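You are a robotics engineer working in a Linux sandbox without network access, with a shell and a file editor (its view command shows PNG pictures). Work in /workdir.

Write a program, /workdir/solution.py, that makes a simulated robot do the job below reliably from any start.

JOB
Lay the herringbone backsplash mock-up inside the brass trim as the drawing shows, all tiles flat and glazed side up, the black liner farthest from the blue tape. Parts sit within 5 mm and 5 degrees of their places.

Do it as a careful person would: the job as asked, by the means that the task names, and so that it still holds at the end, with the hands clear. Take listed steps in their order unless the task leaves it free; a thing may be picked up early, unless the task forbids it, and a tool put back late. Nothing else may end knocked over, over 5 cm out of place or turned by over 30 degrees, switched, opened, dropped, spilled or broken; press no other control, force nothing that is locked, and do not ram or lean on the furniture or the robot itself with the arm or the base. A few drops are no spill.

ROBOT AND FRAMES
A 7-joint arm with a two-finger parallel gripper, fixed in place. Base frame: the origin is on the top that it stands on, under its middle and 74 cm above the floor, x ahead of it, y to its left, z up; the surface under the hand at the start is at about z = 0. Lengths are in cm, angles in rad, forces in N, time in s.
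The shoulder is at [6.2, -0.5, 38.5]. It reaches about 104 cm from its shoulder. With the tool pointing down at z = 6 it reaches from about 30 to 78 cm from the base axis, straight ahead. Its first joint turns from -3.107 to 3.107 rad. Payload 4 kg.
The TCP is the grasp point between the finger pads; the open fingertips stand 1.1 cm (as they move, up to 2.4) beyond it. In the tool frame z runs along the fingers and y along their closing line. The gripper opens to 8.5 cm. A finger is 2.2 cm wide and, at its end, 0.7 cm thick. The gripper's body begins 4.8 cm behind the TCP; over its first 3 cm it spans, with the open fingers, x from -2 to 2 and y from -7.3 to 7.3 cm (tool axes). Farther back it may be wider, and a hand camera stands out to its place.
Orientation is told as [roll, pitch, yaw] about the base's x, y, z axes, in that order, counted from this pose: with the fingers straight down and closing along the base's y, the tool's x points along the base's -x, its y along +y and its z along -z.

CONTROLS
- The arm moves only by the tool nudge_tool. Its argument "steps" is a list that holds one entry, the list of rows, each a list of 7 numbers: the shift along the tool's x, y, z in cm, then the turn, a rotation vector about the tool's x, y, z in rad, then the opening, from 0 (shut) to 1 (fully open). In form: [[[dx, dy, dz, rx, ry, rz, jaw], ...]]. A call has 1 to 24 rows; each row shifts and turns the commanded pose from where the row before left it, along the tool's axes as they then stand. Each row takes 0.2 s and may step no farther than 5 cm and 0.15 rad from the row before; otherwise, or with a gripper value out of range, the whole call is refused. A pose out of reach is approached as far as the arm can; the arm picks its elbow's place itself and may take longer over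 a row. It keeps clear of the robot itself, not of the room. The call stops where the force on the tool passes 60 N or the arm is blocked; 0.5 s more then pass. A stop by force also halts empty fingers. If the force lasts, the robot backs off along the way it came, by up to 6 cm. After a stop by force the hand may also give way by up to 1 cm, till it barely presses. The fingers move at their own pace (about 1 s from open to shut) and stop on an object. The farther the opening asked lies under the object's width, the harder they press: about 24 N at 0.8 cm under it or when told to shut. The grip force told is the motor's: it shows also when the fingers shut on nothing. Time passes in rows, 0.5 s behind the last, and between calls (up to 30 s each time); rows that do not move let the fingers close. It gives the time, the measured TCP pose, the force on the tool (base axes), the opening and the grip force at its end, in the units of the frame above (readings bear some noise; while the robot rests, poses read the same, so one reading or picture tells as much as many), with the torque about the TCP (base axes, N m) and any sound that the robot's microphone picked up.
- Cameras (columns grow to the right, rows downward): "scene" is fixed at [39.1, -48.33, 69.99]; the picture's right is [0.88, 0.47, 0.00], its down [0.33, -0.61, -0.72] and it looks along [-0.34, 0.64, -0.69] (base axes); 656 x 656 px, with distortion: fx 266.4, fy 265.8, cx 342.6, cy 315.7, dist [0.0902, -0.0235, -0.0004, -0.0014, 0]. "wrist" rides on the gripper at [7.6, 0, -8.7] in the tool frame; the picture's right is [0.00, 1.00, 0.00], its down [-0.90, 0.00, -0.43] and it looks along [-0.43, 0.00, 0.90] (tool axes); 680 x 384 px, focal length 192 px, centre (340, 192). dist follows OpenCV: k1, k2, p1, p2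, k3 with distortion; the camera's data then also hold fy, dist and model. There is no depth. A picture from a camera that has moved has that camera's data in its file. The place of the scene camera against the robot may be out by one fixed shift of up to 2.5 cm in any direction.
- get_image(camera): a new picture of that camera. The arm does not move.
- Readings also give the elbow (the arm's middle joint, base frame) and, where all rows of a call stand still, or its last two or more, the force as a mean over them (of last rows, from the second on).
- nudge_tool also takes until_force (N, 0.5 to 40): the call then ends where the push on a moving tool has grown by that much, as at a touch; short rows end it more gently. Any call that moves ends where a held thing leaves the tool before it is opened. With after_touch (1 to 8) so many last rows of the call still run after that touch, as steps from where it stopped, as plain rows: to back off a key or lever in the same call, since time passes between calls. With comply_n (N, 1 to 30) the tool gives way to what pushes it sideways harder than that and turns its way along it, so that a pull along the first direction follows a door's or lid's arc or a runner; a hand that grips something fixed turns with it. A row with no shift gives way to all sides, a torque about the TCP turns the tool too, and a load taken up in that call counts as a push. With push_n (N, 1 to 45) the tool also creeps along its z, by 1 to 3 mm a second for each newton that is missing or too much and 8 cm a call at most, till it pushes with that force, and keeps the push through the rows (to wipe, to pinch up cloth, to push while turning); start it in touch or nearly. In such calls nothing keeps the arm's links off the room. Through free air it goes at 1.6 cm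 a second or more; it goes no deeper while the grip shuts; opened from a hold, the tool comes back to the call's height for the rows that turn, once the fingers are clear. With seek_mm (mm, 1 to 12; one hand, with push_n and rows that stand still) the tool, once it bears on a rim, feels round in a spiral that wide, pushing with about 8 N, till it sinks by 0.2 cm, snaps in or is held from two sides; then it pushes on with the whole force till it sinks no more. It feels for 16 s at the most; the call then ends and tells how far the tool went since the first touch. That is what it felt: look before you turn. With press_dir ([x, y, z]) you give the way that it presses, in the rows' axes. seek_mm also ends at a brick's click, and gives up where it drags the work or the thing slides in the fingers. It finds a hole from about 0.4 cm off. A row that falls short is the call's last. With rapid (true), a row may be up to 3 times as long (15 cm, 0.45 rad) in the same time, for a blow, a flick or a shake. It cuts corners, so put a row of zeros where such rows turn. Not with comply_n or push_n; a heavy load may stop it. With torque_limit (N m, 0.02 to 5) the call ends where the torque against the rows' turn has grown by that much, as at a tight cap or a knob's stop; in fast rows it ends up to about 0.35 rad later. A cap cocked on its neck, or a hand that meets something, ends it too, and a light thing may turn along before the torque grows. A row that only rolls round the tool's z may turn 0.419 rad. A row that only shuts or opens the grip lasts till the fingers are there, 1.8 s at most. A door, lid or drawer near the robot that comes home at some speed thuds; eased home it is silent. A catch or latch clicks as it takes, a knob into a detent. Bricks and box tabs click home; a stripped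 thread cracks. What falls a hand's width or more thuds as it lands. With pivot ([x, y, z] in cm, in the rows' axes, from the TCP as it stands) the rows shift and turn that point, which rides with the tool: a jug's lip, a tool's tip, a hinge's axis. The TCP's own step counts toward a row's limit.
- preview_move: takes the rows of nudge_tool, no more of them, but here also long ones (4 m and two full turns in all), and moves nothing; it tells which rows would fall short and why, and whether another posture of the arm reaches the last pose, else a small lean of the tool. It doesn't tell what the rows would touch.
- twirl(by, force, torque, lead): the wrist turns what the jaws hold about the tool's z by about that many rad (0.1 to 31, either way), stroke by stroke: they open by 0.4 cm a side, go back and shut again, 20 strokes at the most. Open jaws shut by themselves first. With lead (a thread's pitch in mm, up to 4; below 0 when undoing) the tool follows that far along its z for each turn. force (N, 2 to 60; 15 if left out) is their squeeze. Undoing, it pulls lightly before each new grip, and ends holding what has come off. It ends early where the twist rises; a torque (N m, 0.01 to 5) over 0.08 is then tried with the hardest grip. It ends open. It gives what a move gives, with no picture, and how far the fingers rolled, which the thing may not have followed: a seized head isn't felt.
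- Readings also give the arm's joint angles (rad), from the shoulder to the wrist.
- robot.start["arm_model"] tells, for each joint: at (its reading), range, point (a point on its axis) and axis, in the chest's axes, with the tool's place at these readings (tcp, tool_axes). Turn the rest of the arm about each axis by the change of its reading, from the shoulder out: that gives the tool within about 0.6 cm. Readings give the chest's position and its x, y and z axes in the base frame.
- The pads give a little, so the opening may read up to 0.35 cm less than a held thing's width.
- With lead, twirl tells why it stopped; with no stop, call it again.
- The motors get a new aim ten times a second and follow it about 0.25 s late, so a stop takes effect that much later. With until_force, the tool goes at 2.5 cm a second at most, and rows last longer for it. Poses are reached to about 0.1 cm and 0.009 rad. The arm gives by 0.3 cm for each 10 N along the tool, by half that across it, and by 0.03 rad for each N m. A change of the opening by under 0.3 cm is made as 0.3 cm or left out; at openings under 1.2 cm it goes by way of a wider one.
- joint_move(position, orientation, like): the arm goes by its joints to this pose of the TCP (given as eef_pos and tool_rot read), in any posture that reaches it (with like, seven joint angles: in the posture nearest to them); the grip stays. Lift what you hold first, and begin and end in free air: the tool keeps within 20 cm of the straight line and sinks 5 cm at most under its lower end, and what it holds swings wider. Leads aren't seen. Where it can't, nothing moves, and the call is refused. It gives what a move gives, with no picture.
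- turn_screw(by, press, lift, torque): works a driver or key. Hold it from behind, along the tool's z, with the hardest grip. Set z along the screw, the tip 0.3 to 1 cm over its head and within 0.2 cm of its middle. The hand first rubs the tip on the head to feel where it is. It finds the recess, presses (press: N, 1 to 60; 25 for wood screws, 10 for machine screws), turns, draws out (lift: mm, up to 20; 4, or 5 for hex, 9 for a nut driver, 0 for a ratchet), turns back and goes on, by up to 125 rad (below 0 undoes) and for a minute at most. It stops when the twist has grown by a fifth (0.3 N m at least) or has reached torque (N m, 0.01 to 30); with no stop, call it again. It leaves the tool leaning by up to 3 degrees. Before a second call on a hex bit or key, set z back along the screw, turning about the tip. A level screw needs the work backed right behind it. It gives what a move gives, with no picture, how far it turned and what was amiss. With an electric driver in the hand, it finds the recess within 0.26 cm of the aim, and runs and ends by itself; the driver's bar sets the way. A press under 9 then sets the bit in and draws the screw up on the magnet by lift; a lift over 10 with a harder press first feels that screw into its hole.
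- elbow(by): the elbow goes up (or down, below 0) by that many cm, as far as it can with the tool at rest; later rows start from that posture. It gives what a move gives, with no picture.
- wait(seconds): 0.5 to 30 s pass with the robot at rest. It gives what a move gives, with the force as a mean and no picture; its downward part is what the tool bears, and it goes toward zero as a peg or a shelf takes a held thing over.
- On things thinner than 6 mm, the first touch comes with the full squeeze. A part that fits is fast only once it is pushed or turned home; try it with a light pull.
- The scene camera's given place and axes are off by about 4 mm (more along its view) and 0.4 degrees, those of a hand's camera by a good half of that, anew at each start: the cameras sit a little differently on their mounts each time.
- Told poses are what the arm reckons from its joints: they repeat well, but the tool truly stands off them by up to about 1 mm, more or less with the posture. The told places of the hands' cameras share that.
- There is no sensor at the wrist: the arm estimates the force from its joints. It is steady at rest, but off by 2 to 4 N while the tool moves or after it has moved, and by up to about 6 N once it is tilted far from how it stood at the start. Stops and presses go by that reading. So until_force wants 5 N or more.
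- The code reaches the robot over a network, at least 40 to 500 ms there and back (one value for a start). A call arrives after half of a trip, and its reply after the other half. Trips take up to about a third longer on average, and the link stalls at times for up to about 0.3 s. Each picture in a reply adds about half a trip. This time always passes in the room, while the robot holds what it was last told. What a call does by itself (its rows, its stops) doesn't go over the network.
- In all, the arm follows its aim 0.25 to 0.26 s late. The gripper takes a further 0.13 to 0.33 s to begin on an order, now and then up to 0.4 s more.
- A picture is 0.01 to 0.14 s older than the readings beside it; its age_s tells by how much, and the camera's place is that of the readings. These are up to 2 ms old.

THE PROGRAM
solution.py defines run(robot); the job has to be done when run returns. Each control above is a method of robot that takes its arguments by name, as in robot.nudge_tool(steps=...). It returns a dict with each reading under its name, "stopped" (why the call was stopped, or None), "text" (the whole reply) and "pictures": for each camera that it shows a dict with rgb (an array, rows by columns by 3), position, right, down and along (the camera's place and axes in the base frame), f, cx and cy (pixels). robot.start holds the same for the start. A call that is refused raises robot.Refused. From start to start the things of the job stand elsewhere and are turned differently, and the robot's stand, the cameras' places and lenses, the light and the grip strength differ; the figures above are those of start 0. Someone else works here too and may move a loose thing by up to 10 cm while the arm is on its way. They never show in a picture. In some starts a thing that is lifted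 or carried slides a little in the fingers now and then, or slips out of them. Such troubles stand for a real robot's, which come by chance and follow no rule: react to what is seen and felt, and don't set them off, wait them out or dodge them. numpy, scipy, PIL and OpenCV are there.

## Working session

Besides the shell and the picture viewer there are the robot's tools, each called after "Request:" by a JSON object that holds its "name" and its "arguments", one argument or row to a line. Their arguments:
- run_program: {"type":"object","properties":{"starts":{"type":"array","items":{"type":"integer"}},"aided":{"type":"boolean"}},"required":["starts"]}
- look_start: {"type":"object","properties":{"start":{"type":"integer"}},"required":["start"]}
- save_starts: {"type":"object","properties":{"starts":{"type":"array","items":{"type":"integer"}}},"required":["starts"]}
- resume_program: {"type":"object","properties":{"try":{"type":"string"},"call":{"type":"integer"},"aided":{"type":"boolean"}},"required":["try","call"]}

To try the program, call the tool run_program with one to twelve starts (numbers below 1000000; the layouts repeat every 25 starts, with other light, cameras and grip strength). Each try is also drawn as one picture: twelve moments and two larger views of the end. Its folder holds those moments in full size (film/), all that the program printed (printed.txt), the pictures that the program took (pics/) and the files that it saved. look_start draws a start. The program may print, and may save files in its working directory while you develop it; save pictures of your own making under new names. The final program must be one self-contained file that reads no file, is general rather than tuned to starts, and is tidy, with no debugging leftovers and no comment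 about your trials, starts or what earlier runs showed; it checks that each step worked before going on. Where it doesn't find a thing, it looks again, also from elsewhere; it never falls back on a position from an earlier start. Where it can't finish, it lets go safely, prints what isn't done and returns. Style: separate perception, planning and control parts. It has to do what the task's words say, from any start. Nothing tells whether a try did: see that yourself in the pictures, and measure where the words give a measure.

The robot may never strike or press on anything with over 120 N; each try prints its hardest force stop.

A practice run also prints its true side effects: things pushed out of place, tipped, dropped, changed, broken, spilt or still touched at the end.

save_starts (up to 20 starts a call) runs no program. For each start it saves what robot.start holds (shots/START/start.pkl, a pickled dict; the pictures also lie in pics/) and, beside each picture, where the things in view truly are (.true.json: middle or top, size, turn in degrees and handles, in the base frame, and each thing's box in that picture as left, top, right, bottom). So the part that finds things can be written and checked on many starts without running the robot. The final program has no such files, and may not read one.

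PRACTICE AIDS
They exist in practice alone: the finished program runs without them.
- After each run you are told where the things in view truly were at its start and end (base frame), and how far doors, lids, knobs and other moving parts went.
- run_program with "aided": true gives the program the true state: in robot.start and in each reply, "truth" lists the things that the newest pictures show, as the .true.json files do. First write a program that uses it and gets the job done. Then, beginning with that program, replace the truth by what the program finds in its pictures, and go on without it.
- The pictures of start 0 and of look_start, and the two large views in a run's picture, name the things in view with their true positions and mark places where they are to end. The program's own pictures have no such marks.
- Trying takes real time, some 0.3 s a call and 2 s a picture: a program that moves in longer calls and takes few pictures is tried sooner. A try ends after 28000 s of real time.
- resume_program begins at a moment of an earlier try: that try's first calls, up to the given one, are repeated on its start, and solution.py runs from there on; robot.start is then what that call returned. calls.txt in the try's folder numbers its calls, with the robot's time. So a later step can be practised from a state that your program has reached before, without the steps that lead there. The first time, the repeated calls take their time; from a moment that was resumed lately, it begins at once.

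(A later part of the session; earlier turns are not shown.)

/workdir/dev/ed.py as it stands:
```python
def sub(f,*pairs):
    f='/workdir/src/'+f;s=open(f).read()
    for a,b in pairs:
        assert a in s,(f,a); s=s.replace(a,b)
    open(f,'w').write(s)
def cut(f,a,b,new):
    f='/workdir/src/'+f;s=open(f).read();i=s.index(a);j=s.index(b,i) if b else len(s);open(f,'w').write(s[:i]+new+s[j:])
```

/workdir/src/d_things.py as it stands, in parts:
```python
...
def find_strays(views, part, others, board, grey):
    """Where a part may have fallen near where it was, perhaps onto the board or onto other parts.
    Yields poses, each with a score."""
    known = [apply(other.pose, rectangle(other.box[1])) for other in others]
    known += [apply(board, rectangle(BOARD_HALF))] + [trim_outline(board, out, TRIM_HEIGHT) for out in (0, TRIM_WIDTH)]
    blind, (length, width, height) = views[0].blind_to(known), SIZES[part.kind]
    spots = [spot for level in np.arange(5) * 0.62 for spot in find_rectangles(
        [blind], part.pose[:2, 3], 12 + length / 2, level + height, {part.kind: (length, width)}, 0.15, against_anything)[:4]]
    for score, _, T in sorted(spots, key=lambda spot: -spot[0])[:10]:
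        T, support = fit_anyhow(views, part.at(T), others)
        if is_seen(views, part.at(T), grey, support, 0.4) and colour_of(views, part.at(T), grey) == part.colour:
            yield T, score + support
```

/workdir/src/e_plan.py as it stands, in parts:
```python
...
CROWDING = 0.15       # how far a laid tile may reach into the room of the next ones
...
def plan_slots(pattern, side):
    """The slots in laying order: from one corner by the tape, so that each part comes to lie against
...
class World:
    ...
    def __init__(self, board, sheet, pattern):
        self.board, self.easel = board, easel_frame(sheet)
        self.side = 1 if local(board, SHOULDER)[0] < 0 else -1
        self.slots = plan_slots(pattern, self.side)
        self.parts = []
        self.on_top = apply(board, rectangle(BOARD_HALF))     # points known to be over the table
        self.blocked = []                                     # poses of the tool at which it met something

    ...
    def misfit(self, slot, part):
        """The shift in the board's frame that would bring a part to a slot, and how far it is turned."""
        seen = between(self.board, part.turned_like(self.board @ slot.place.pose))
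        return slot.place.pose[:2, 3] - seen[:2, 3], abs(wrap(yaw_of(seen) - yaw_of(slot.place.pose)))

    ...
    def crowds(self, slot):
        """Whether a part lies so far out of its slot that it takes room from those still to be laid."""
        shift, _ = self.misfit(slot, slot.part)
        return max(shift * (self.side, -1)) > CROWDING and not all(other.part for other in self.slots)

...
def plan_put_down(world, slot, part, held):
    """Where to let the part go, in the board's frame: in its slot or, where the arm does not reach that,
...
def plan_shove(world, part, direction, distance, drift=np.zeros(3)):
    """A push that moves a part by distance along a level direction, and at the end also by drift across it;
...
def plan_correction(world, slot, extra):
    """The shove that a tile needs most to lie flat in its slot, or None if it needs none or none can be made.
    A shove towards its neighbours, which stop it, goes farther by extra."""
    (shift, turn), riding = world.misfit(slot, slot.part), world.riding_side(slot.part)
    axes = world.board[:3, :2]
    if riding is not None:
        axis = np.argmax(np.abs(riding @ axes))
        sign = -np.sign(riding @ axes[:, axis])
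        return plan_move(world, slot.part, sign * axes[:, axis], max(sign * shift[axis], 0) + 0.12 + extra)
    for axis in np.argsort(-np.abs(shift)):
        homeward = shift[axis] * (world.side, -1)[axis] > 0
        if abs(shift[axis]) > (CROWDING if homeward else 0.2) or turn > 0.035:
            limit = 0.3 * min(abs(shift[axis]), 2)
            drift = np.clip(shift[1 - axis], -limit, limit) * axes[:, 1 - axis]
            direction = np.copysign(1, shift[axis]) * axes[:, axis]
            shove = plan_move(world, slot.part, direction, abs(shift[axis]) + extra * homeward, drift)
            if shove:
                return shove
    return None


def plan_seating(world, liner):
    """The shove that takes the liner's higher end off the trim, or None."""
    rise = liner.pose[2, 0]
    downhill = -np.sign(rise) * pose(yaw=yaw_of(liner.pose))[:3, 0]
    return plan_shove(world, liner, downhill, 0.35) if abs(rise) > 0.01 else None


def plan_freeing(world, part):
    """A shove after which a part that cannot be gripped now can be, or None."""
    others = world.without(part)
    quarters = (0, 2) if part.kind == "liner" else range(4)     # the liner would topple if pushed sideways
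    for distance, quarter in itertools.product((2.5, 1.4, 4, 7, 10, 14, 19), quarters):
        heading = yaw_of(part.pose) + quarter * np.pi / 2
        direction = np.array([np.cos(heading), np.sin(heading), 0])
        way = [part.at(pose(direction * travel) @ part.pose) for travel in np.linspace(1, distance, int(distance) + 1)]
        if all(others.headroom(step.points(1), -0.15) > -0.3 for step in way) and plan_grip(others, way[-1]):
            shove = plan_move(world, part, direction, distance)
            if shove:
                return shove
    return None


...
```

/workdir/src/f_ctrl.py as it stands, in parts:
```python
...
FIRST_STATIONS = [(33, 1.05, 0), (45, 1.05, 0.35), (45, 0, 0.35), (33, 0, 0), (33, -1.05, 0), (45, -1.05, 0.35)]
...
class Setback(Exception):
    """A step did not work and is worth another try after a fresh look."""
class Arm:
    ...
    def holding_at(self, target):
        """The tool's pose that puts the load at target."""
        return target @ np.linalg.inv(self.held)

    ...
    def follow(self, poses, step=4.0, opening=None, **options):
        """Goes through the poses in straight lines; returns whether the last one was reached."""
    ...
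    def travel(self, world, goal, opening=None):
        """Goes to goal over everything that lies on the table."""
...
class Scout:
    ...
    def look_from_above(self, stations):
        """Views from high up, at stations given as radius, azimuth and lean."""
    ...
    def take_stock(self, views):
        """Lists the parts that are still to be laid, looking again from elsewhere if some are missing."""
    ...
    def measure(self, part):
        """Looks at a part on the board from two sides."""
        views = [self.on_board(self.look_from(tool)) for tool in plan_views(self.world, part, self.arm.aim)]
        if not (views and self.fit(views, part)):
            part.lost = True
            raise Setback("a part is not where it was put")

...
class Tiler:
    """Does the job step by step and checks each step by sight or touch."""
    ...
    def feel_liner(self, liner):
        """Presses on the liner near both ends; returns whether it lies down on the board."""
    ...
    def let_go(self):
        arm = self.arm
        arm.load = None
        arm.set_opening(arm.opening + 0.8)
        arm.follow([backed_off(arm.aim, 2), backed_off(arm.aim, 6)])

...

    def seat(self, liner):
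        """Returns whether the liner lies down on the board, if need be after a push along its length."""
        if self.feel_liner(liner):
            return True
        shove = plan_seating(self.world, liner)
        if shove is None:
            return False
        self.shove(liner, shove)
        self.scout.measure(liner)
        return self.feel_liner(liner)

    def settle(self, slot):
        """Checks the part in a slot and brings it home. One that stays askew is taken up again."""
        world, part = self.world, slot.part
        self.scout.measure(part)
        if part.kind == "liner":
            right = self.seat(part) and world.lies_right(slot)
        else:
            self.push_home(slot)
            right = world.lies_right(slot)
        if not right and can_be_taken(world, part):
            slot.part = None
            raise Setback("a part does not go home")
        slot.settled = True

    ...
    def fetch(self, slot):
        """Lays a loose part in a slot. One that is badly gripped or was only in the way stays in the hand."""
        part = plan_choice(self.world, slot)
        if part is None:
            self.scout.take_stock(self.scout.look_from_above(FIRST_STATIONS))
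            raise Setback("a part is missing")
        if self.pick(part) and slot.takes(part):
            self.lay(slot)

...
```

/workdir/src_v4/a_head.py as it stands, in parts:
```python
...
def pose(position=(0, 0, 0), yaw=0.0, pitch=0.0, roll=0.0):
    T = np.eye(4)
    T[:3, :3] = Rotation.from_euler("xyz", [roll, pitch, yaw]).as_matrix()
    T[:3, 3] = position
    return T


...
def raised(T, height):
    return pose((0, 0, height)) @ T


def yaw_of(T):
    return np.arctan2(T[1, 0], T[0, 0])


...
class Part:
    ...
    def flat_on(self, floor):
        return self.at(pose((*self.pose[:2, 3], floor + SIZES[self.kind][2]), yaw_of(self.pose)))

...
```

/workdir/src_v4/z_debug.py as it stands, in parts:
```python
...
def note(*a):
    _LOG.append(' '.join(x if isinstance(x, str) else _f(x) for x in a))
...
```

```bash
cd /workdir/dev && python3 - <<'E'
from ed import *
sub('e_plan.py',
("        self.slots = plan_slots(pattern, self.side)\n","        self.home = np.array([-self.side, -1])                # towards the corner that is laid first\n        self.slots = plan_slots(pattern, self.side)\n"),
("max(shift * (self.side, -1)) > CROWDING","max(shift * self.home) > CROWDING"),
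("shift[axis] * (world.side, -1)[axis] > 0","shift[axis] * world.home[axis] > 0"))
cut('e_plan.py','def plan_seating','def plan_freeing','''def plan_seating(world, slot):
    """The shove that takes the liner's higher end, or else its far side, off the trim; or None."""
    liner = slot.part
    rise, (_, shift) = liner.pose[2, 0], world.misfit(slot, liner)[0]
    if abs(rise) > 0.01:
        return plan_shove(world, liner, -np.sign(rise) * pose(yaw=yaw_of(liner.pose))[:3, 0], 0.35)
    if shift < 0.15:
        return plan_shove(world, liner, -world.board[:3, 1], max(-shift, 0) + 0.2)
    return None


''')
cut('f_ctrl.py','    def seat(self','    def settle(self','''    def seat(self, slot):
        """Pushes the liner until it lies down on the board; returns whether it does."""
        for attempt in range(3):
            if self.feel_liner(slot.part):
                return True
            shove = plan_seating(self.world, slot) if attempt < 2 else None
            if shove is None:
                return False
            self.shove(slot.part, shove)
            self.scout.measure(slot.part)

''')
sub('f_ctrl.py',("right = self.seat(part) and","right = self.seat(slot) and"),
('''            self.scout.take_stock(self.scout.look_from_above(FIRST_STATIONS))
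            raise Setback("a part is missing")''','''            self.world.parts.append(Part(slot.place.kind, slot.place.colour, self.world.board @ slot.place.pose, lost=True))
            raise Setback("a part is missing")'''))
sub('d_things.py',('''    for score, _, T in sorted(spots, key=lambda spot: -spot[0])[:10]:
''','''    straight_down = [(0.4, part.kind, part.flat_on(level).pose) for level in (0, board[2, 3])]
    for score, _, T in sorted(spots, key=lambda spot: -spot[0])[:10] + straight_down:
'''))
E
cd .. && cat > src/z_exp.py <<'E'


# liner faults only: the tiles are laid as usual
_lay = Tiler.lay
_K = [0]
def _faulty_lay(self, slot):
    arm, world, part = self.arm, self.world, self.arm.load
    if part.kind == 'liner' and not _K[0]:
        _K[0] = 1
        k = int(round(abs(world.board[1, 3]) / 5)) % 3
        shift = np.array([(0.4, 0, 0), (0, 0.35, 0), (0, 0.5, 0)][k])
        place = plan_put_down(world, slot, part, arm.held)
        note('FAULT ride', shift)
        target = world.board @ pose(shift) @ place
        arm.travel(world, arm.holding_at(raised(target, 2.2)))
        arm.follow([arm.holding_at(raised(target, 0.75))], step=0.3, until_force=8)
        self.let_go()
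        slot.part, part.pose, self.touched = part, world.board @ place, True
        return
    return _lay(self, slot)
Tiler.lay = _faulty_lay
E
python3 dev/mk.py exp
```

```text
1819 lines
```

Request:
{"name": "run_program", "arguments": {
  "starts": [415,403,324,410]
}}

```text
start 415: the program ran to its end; ended at 995 s after 469 calls; force stops 0; side effects: none; picture: runs/035_start415/film.png
truly, at the start (base frame, cm): long tile middle [11.9, 23.9, 0.6], turned 16.0 degrees; long tile middle [8.8, 45.0, 0.6], turned -167.0 degrees; long tile middle [26.2, 26.1, 0.6], turned 1.0 degrees; long tile middle [29.1, 35.9, 0.6], turned 2.0 degrees; long tile middle [30.9, -18.5, 0.6], turned 2.0 degrees; long tile middle [14.3, -31.9, 0.6], turned -46.0 degrees; long tile middle [50.1, -22.0, 0.6], turned 34.0 degrees; long tile middle [45.2, -37.3, 0.6], turned 66.0 degrees; square tile middle [21.9, 48.9, 0.6], turned 11.0 degrees; square tile middle [33.1, 47.8, 0.6], turned -126.0 degrees; square tile middle [18.1, -48.5, 0.6], turned 162.0 degrees; square tile middle [33.5, -30.0, 0.6], turned 112.0 degrees; pencil liner middle [36.0, 17.9, 1.0], turned 8.0 degrees
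truly, at the end (base frame, cm): long tile middle [11.9, 23.9, 0.6], turned 16.0 degrees; long tile middle [8.8, 45.0, 0.6], turned -167.0 degrees; long tile middle [26.2, 26.1, 0.6], turned 1.0 degrees; long tile middle [29.1, 35.9, 0.6], turned 2.0 degrees; long tile middle [30.9, -18.5, 0.6], turned 2.0 degrees; long tile middle [25.9, -4.8, 1.9], turned 0.0 degrees; long tile middle [31.2, -10.3, 1.9], turned -1.0 degrees; long tile middle [45.2, -37.3, 0.6], turned 66.0 degrees; square tile middle [21.9, 48.9, 0.6], turned 11.0 degrees; square tile middle [23.4, -10.4, 1.9], turned 90.0 degrees; square tile middle [18.1, -48.5, 0.6], turned 162.0 degrees; square tile middle [33.5, -30.0, 0.6], turned 112.0 degrees; pencil liner middle [36.0, 17.9, 1.0], turned 8.0 degrees; tile drawing middle [63.1, 8.4, 13.3], turned -93.0 degrees
Not finished: the arm did not get through.
Not in place: the white square part at -0, -9 cm from the board's middle.
Not in place: the green long part at -8, -9 cm from the board's middle.
Not in place: the green long part at -3, -3 cm from the board's middle.
Not in place: the green long part at +3, +2 cm from the board's middle.
Not in place: the green long part at +8, +7 cm from the board's middle.
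Not in place: the white square part at -0, +7 cm from the board's middle.
Not in place: the white long part at -5, +4 cm from the board's middle.
Not in place: the white long part at -10, -1 cm from the board's middle.
Not in place: the green square part at -10, +7 cm from the board's middle.
Not in place: the black liner part at +0, +10 cm from the board's middle.

start 403: the program ran to its end; ended at 1061 s after 648 calls; force stops 0; side effects: none; picture: runs/035_start403/film.png
truly, at the start (base frame, cm): long tile middle [7.6, 60.6, 0.6], turned 56.0 degrees; long tile middle [34.9, 72.6, 0.6], turned -9.0 degrees; long tile middle [23.1, 50.5, 0.6], turned 91.0 degrees; long tile middle [46.4, 59.7, 0.6], turned 56.0 degrees; long tile middle [20.8, -1.8, 0.6], turned -21.0 degrees; long tile middle [13.4, -21.5, 0.6], turned -27.0 degrees; long tile middle [56.5, 0.7, 0.6], turned -115.0 degrees; long tile middle [43.4, -9.3, 0.6], turned 131.0 degrees; square tile middle [9.2, 45.5, 0.6], turned -68.0 degrees; square tile middle [19.4, 61.7, 0.6], turned 46.0 degrees; square tile middle [19.1, -31.6, 0.6], turned -17.0 degrees; square tile middle [46.9, -22.0, 0.6], turned -68.0 degrees; pencil liner middle [31.5, 41.1, 1.0], turned 0.0 degrees; tile drawing middle [57.5, 30.6, 13.3], turned -91.0 degrees
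truly, at the end (base frame, cm): long tile middle [28.5, 22.6, 1.9], turned 90.0 degrees; long tile middle [38.8, 12.2, 1.9], turned 90.0 degrees; long tile middle [23.3, 27.7, 1.9], turned 90.0 degrees; long tile middle [33.7, 17.3, 1.9], turned 90.0 degrees; long tile middle [36.2, 25.1, 1.9], turned 0.0 degrees; long tile middle [31.1, 30.3, 1.9], turned 0.0 degrees; long tile middle [31.0, 9.6, 1.9], turned 0.0 degrees; long tile middle [25.9, 14.8, 1.9], turned -180.0 degrees; square tile middle [23.3, 9.6, 1.9], turned -90.0 degrees; square tile middle [38.8, 30.4, 1.9], turned 0.0 degrees; square tile middle [38.8, 19.9, 1.9], turned 90.0 degrees; square tile middle [23.3, 20.0, 1.9], turned 90.0 degrees; pencil liner middle [42.2, 20.1, 2.5], turned 90.0 degrees; tile drawing middle [57.5, 30.6, 13.3], turned -91.0 degrees

start 324: the program ran to its end; ended at 1522 s after 892 calls; force stops 0; side effects: none; picture: runs/035_start324/film.png
truly, at the start (base frame, cm): long tile middle [49.5, 57.1, 0.6], turned -116.0 degrees; long tile middle [18.7, 39.7, 0.6], turned -152.0 degrees; long tile middle [38.6, 30.7, 0.6], turned -162.0 degrees; long tile middle [33.4, 41.0, 0.6], turned -20.0 degrees; long tile middle [15.6, -10.2, 0.6], turned 2.0 degrees; long tile middle [16.7, -28.2, 0.6], turned 135.0 degrees; long tile middle [44.4, -14.4, 0.6], turned 169.0 degrees; long tile middle [28.6, -16.3, 0.6], turned -166.0 degrees; square tile middle [7.5, 54.7, 0.6], turned 60.0 degrees; square tile middle [18.3, 50.6, 0.6], turned 38.0 degrees; square tile middle [31.0, -27.9, 0.6], turned -132.0 degrees; square tile middle [15.6, -42.4, 0.6], turned -56.0 degrees; pencil liner middle [16.8, 28.5, 1.0], turned -167.0 degrees; tile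 drawing middle [66.2, 18.5, 13.3], turned -93.0 degrees
truly, at the end (base frame, cm): long tile middle [39.0, 2.3, 1.9], turned -91.0 degrees; long tile middle [33.7, 7.4, 1.9], turned -90.0 degrees; long tile middle [23.4, 17.8, 1.9], turned -91.0 degrees; long tile middle [28.5, 12.7, 1.9], turned 89.0 degrees; long tile middle [15.6, -10.2, 0.6], turned 2.0 degrees; long tile middle [37.9, 14.3, 2.6], turned -178.0 degrees; long tile middle [25.9, 4.8, 1.9], turned -180.0 degrees; long tile middle [31.1, -0.3, 1.9], turned -180.0 degrees; square tile middle [7.5, 54.7, 0.6], turned 60.0 degrees; square tile middle [23.3, -0.3, 1.9], turned 90.0 degrees; square tile middle [23.3, 9.9, 1.9], turned 0.0 degrees; square tile middle [38.9, 10.0, 1.9], turned 0.0 degrees; pencil liner middle [16.8, 28.5, 1.0], turned -167.0 degrees; tile drawing middle [66.2, 18.5, 13.3], turned -93.0 degrees
Not finished: a part is missing.
Not in place: the white long part at -5, +4 cm from the board's middle.
Not in place: the white long part at -10, -1 cm from the board's middle.
Not in place: the green square part at -10, +7 cm from the board's middle.
Not in place: the black liner part at +0, +10 cm from the board's middle.

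start 410: the program ran to its end; ended at 1167 s after 756 calls; force stops 0; side effects: none; picture: runs/035_start410/film.png
truly, at the start (base frame, cm): long tile middle [30.4, -2.7, 0.6], turned -49.0 degrees; long tile middle [37.7, 4.4, 0.6], turned -47.0 degrees; long tile middle [57.7, -11.6, 0.6], turned -159.0 degrees; long tile middle [45.9, -7.1, 0.6], turned 11.0 degrees; long tile middle [-0.6, -34.3, 0.6], turned -52.0 degrees; long tile middle [-5.6, -40.3, 0.6], turned 134.0 degrees; long tile middle [7.6, -47.5, 0.6], turned -23.0 degrees; long tile middle [4.4, -64.0, 0.6], turned 71.0 degrees; square tile middle [15.1, 14.2, 0.6], turned -65.0 degrees; square tile middle [57.8, 3.4, 0.6], turned 71.0 degrees; square tile middle [-6.7, -59.7, 0.6], turned -174.0 degrees; square tile middle [-9.7, -50.3, 0.6], turned -169.0 degrees; pencil liner middle [29.9, -11.5, 1.0], turned -41.0 degrees; filler spreader middle [76.7, -17.6, 0.8], turned -115.0 degrees
truly, at the end (base frame, cm): long tile middle [18.5, -14.4, 1.9], turned -135.0 degrees; long tile middle [18.5, -29.1, 1.9], turned -135.0 degrees; long tile middle [18.4, -36.5, 1.9], turned 45.0 degrees; long tile middle [18.5, -21.7, 1.9], turned -135.0 degrees; long tile middle [25.8, -18.1, 1.9], turned -45.0 degrees; long tile middle [25.8, -25.4, 1.9], turned 135.0 degrees; long tile middle [11.2, -25.4, 1.9], turned -45.0 degrees; long tile middle [11.1, -32.8, 1.9], turned 135.0 degrees; square tile middle [31.3, -23.6, 1.9], turned -135.0 degrees; square tile middle [5.7, -27.2, 1.9], turned -45.0 degrees; square tile middle [23.9, -31.0, 1.9], turned -135.0 degrees; square tile middle [13.0, -19.9, 1.9], turned -135.0 degrees; pencil liner middle [26.3, -33.4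, 2.3], turned -135.0 degrees; tile drawing middle [45.7, -42.3, 13.3], turned -121.0 degrees
```

```bash
cd /workdir; ls; ls runs | tail -20; wc -l src/*.py; cat dev/brief.sh; cat dev/short.sh
```

```text
dev
pics
runs
shots
solution.py
src
src_v1
src_v2
src_v3
src_v4
start0
view
031_start304
032_start304
033_start400
033_start403
033_start407
033_start410
033_start414
033_start415
033_start417
033_start424
034_start307
034_start315
034_start322
034_start324
034_start403
034_start424
035_start324
035_start403
035_start410
035_start415
  179 src/a_head.py
  145 src/b_view.py
  166 src/c_fit.py
  178 src/d_things.py
  482 src/e_plan.py
  575 src/f_ctrl.py
   73 src/z_debug.py
   21 src/z_exp.py
   35 src/z_fault.py
 1854 total
#!/bin/bash
# very brief story: only troubles, shoves, and the last inspection
for d in /workdir/runs/$1*; do echo "== $(basename $d) $(cat $d/printed.txt | head -5)"
grep -E '^>(shove|set_aside)|^!(fetch|settle|set_aside|find_again)|^!pick.*gripped|=located|STOP|SOUND|Error' $d/log.txt | tail -n +2 | sed -E 's/the force on the tool changed.*/force/; s/; the commanded.*//; s/ F \[.*STOP/ STOP/; s/^>shove ([a-z-]*)<[^>]*> (\[[^]]*\]).*/shove \1 \2/; s/Setback//; s/stopped in row/row/' | cut -c1-${2:-110} | uniq -c | sed 's/^ *1 //; s/^ *//' | paste -sd';' | fold -w 4000
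grep '=inspected' $d/log.txt | tail -1; done
#!/bin/bash
# short.sh run [from line] [count]
grep -n -v '^  #\|   fit\|=register\|^>check_load\|^>confirm\|^>refresh\|^=seen\|^>reach_down\|^>look_at\|^>let_go\|^>approach\|^>locate\|^>measure\|^>settle\|^!pick\|^!approach\|^!lay' runs/$1/log.txt | awk -F: -v a=${2:-0} '$1>=a' | cut -c1-150 | head -${3:-60}
```

```bash
cd /workdir; cat src/a_head.py src/b_view.py
```

```text
"""Lays the herringbone mock-up shown on the easel inside the brass trim.

Perception finds the board, the drawing and the loose parts in wrist pictures. Planning
chooses the laying order, the grips and the paths. Control moves the arm and checks each step.
Lengths are in cm, angles in rad; poses are 4 x 4 matrices in the base frame.
"""
import copy
import itertools
from dataclasses import dataclass, field

import cv2
import numpy as np
from scipy.spatial.transform import Rotation

# Parts: length, width, height. A part's pose sits in the middle of its top, x along its length.
SIZES = {"long": (10.3, 5.1, 1.2), "square": (5.1, 5.1, 1.2), "liner": (25.9, 1.6, 2.0)}
STOCK = {("long", "green"): 4, ("long", "white"): 4, ("square", "green"): 2,
         ("square", "white"): 2, ("liner", "black"): 1}
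BEVEL = 0.06     # the visible outline lies this far inside
GLAZE = {"white": 0.75, "green": 0.3}     # how far the glaze shows down a tile's sides

# Board: its pose sits in the middle of its top, x to the right and y away from the blue tape.
BOARD_HALF = np.array([15.25, 13.5])
BOARD_TOP = 1.28
FIELD_HALF = np.array([13.05, 11.3])
TRIM_WIDTH = 0.6
TRIM_HEIGHT = 0.6
COLUMNS, ROWS, CELL = 5, 4, 5.2

# Drawing: its pose sits in the middle of the ochre frame, x to the right and y up the sheet.
FRAME_HALF = np.array([14.6, 12.75])
FRAME_HEIGHT = 14.45
SHEET_TILT = np.radians(60)
DRAWN_CELL, DRAWN_BOTTOM = 5.62, -12.15
EASEL = (-26.8, -8.4, 0.0), (15.4, 11.1, 26.6)

# Robot.
SHOULDER = np.array([6.0, 0.0, 38.5])
UPPER_ARM, FOREARM, HAND = 42.08, 31.43, 30.95
FULL_OPENING = 8.5
TIP_THICKNESS, TIP_LENGTH, FINGER_THICKNESS = 0.7, 0.55, 1.25     # a finger is thinner at its very end
CAMERA = np.array([[0, -0.9027, -0.4303, 7.59], [1, 0, 0, 0], [0, -0.4303, 0.9027, -8.79], [0, 0, 0, 1]])
STAND = [((-9.0, -12.7, 7.0), (12.5, 22.0, 10.0)),
         ((-10.0, -10.0, 0.0), (11.0, 10.0, 7.0)),
         ((1.0, -5.0, 10.0), (11.0, 5.0, 44.0)),
         ((-9.0, 14.0, 10.0), (-3.0, 20.0, 90.0))]


# ----------------------------------------------------------------------------- geometry

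def wrap(angle, period=2 * np.pi):
    return (angle + period / 2) % period - period / 2


def pose(position=(0, 0, 0), yaw=0.0, pitch=0.0, roll=0.0):
    T = np.eye(4)
    T[:3, :3] = Rotation.from_euler("xyz", [roll, pitch, yaw]).as_matrix()
    T[:3, 3] = position
    return T


def motion(vector):
    """The pose for a shift and a rotation vector."""
    T = pose(vector[:3])
    T[:3, :3] = Rotation.from_rotvec(vector[3:]).as_matrix()
    return T


def vector_of(T):
    return np.r_[T[:3, 3], Rotation.from_matrix(T[:3, :3]).as_rotvec()]


def between(A, B):
    """B as seen from A."""
    return np.linalg.inv(A) @ B


def is_near(A, B, distance, angle):
    change = vector_of(between(A, B))
    return np.linalg.norm(change[:3]) < distance and np.linalg.norm(change[3:]) < angle


def apply(T, points):
    return np.asarray(points, float) @ T[:3, :3].T + T[:3, 3]


def local(T, points):
    return (np.asarray(points, float) - T[:3, 3]) @ T[:3, :3]


def raised(T, height):
    return pose((0, 0, height)) @ T


def yaw_of(T):
    return np.arctan2(T[1, 0], T[0, 0])


def polar(point):
    """Radius and azimuth about the arm's first joint."""
    x, y = point[:2] - SHOULDER[:2]
    return np.hypot(x, y), np.arctan2(y, x)


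def around(radius, azimuth, z):
    return np.r_[SHOULDER[:2] + radius * np.array([np.cos(azimuth), np.sin(azimuth)]), z]


def box_points(low, high, step):
    axes = [np.linspace(a, b, int(np.ceil((b - a) / step)) + 1) for a, b in zip(low, high)]
    return np.stack(np.meshgrid(*axes), -1).reshape(-1, 3)


def rectangle(half, z=0.0):
    return np.array([(-1, 1, 1), (1, 1, 1), (1, -1, 1), (-1, -1, 1)]) * (half[0], half[1], z)


def box_distance(points, low, high):
    """Distance of points from a box, below zero inside it."""
    out = np.maximum(np.subtract(low, points), np.subtract(points, high))
    return np.linalg.norm(np.maximum(out, 0), axis=-1) + np.minimum(out.max(-1), 0)


def fingertip(opening):
    """How far the fingertips stand beyond the TCP."""
    return float(np.interp(opening, [1.7, 3.5, 5.1, 6.4, 8.5], [2.4, 2.3, 2.07, 1.8, 1.1]))


def gripper_pieces(opening):
    """Corner points of the convex pieces of fingers, linkage and palm in the tool frame."""
    def slab(half_x, y0, y1, z):
        return [(x, y, z) for x in (-half_x, half_x) for y in (y0, y1)]

    z, y = fingertip(opening), opening / 2
    side = [slab(1.1, y, y + 0.7, z) + slab(1.1, y, y + 1.3, z - 3.8),
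            slab(1.4, y, y + 1.5, z - 3.8) + slab(1.9, y - 0.3, y + 1.5, z - 4.6) + slab(1.4, y, y + 3, z - 5.2),
            slab(1.9, y - 0.3, y + 3, z - 5.2) + slab(1.9, 0.6, 5.5, -8.5)]
    palm = slab(2, -3, 3, -5) + slab(3.7, -4, 4, -8.3)
    return [np.array(piece) * (1, sign, 1) for piece in side for sign in (-1, 1)] + [np.array(palm)]


@dataclass(eq=False)
class Part:
    kind: str
    colour: str
    pose: np.ndarray
    lost: bool = False      # whether it is only known to be somewhere near pose
    found_at: list = field(default_factory=list)      # where searches have put it since it was last held

    @property
    def box(self):
        length, width, height = SIZES[self.kind]
        return (-length / 2, -width / 2, -height), (length / 2, width / 2, 0.0)

    @property
    def turns(self):
        """The turns about its upright that leave it looking the same."""
        return [pose(yaw=yaw) for yaw in np.arange(0, 6, np.pi / 2 if self.kind == "square" else np.pi)]

    def points(self, step=30.0):
        return apply(self.pose, box_points(*self.box, step))

    @property
    def top(self):
        return self.points()[:, 2].max()

    def distance(self, points):
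        """Distance of points from its footprint, below zero inside."""
        return box_distance(local(self.pose, points)[..., :2], *np.array(self.box)[:, :2])

    def at(self, T):
        return Part(self.kind, self.colour, T)

    def flat_on(self, floor):
        return self.at(pose((*self.pose[:2, 3], floor + SIZES[self.kind][2]), yaw_of(self.pose)))

    def turned_like(self, T):
        """Its pose, turned so as to point most nearly the way that T does."""
        return max((self.pose @ turn for turn in self.turns), key=lambda option: option[:3, 0] @ T[:3, 0])


# ----------------------------------------------------------------------------- perception

class View:
    """A wrist picture with its camera's pose and a mask of what is not hidden."""

    def __init__(self, picture, opening, mount=np.eye(4), screens=()):
        self.rgb = picture["rgb"].astype(np.float32)
        self.focal = picture["f"]
        self.centre = np.array([picture["cx"], picture["cy"]]) - 0.5
        self.told = pose(picture["position"])
        axes = np.array([picture["right"], picture["down"], picture["along"]]).T
        self.told[:3, :3] = Rotation.from_matrix(axes).as_matrix()
        self.tool = self.told @ np.linalg.inv(CAMERA)
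        self.opening = opening
        self.calibrate(mount, screens)

    def calibrate(self, mount, screens=()):
        """Applies the camera's mounting error and masks the gripper, the stand and the screens."""
        self.camera = self.told @ mount
        self.hidden = np.zeros(self.rgb.shape[:2], np.uint8)
        for piece in gripper_pieces(self.opening):
            self.hide(apply(self.tool, piece), 5)
        for points in [box_points(low, high, 4) for low, high in STAND] + list(screens):
            self.hide(points, 2)

    def hide(self, points, margin):
        points = points[local(self.camera, points)[:, 2] > 1]
        if len(points):
            hull = cv2.convexHull(self.project(points).round().astype(np.int32))
            cv2.fillConvexPoly(self.hidden, hull, 1)
            cv2.polylines(self.hidden, [hull], True, 1, 2 * margin)

    def without(self, parts):
        """The same view with these parts masked."""
        other = copy.copy(self)
        other.hidden = self.hidden.copy()
        for part in parts:
            other.hide(part.points(3), 1)
        return other

    def blind_to(self, outlines):
        """The same view with these outlines masked."""
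        other = copy.copy(self)
        other.hidden = self.hidden.copy()
        for outline in outlines:
            if local(self.camera, outline)[:, 2].min() > 1:
                cv2.polylines(other.hidden, [self.project(outline).round().astype(np.int32)], True, 1, 2)
        return other

    def project(self, points, camera=None):
        seen = local(self.camera if camera is None else camera, points)
        return seen[..., :2] / np.maximum(seen[..., 2:], 0.01) * self.focal + self.centre

    def sees(self, pixels):
        height, width = self.hidden.shape
        column = np.clip(pixels[..., 0], 0, width - 1).round().astype(int)
        row = np.clip(pixels[..., 1], 0, height - 1).round().astype(int)
        inside = (column > 2) & (column < width - 3) & (row > 2) & (row < height - 3)
        return inside & (self.hidden[row, column] == 0)

    def sample(self, pixels):
        maps = np.clip(pixels, -9, 9999).astype(np.float32).reshape(-1, pixels.shape[-2], 2)
        colours = cv2.remap(self.rgb, maps, None, cv2.INTER_CUBIC, borderMode=cv2.BORDER_REPLICATE)
        return np.maximum(colours, 0).reshape(*pixels.shape[:-1], 3)

    def colours(self, points):
        """Colours at these points, NaN where hidden or seen at a grazing angle."""
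        pixels = self.project(points)
        rays = self.camera[:3, 3] - points
        steep = rays[..., 2] > 0.5 * np.linalg.norm(rays, axis=-1)
        return np.where((steep & self.sees(pixels))[..., None], self.sample(pixels), np.nan)


def tones(rgb):
    """Warmth, greenness and lightness, on a logarithmic scale so that exposure drops out."""
    red, green, blue = np.moveaxis(np.log(rgb + 20), -1, 0)
    return np.stack([red - blue, green - red, (red + green + blue) / 3], -1)


def median_colours(views, points):
    """The median colour of points over all views that see them, NaN where none does."""
    stack = np.sort([view.colours(points) for view in views], axis=0)
    count = np.isfinite(stack).sum(0, keepdims=True)
    middle = [np.take_along_axis(stack, np.maximum(index, 0), 0)[0] for index in ((count - 1) // 2, count // 2)]
    return (middle[0] + middle[1]) / 2


def against_wood(across, along):
    """Contrast of a thing on the table, from the steps in tone across and along its edge."""
    colour = across[..., 0] - across[..., 1] - along[..., 0] - along[..., 1]
    return np.maximum(colour, 0) + 0.3 * np.maximum(np.abs(across[..., 2]) - along[..., 2], 0)


def against_anything(across, along):
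    return np.maximum(np.abs(across) - along, 0).sum(-1)


def find_rectangles(views, centre, half, z, shapes, cell=0.3, contrast=against_wood):
    """Searches a top view for rectangles of the given sizes that stand out on all sides.

    Returns (score, name, pose), best first. A score of 1 is a clear outline all round.
    """
    count = 2 * int(half / cell) + 1
    offsets = (np.arange(count) - count // 2) * cell
    x, y = np.meshgrid(centre[0] + offsets, centre[1] + offsets)
    top = tones(median_colours(views, np.stack([x, y, np.full_like(x, z)], -1))).astype(np.float32)
    middle, size = (count // 2, count // 2), (count, count)
    best = {name: (np.zeros(size, np.float32), np.zeros(size)) for name in shapes}
    for degrees in range(0, 180, 3):
        turn = cv2.getRotationMatrix2D(middle, degrees, 1)
        turned = cv2.warpAffine(top, turn, size, borderValue=(np.nan,) * 3)
        edges = edge_maps(turned, contrast)
        for name, shape in shapes.items():
            score = cv2.warpAffine(outline_score(edges, np.array(shape) / 2, cell), turn, size,
                                   flags=cv2.INTER_LINEAR | cv2.WARP_INVERSE_MAP)
            scores, angles = best[name]
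            angles[score > scores] = np.radians(degrees)
            np.maximum(scores, score, out=scores)
    found = []
    for name, (scores, angles) in best.items():
        peaks = (scores > 0.42) & (scores == cv2.dilate(scores, np.ones((9, 9), np.uint8)))
        found += [(float(scores[i, j]), name, pose((x[i, j], y[i, j], z), angles[i, j])) for i, j in np.argwhere(peaks)]
    return sorted(found, key=lambda item: -item[0])


def edge_maps(top, contrast):
    """For each outward direction, how much each pixel looks like the edge of a thing."""
    steps = [np.roll(top, -2, 1 - axis) - np.roll(top, 2, 1 - axis) for axis in (0, 1)]
    return {(axis, sign): np.nan_to_num(np.tanh(contrast(sign * steps[axis], np.abs(steps[1 - axis])) / 0.2), nan=0.4)
            for axis, sign in itertools.product((0, 1), (1, -1))}


def outline_score(edges, half, cell):
    """Halfway between the mean and the weakest of the 5 cm stretches of a rectangle's outline."""
    stretches = []
    for (axis, sign), strength in edges.items():
        count = max(1, round(half[1 - axis] / 2.5))
        length = 2 * half[1 - axis] / count
        strength = cv2.blur(strength, (1, 2 * int(0.4 * length / cell) + 1)[::1 - 2 * axis])
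        for along in (np.arange(count) + 0.5) * length - half[1 - axis]:
            shift = np.round(np.array([sign * half[axis], along])[::1 - 2 * axis] / cell).astype(int)
            stretches.append(np.roll(strength, -shift, (1, 0)))
    return (sum(stretches) / len(stretches) + np.minimum.reduce(stretches)) / 2
```

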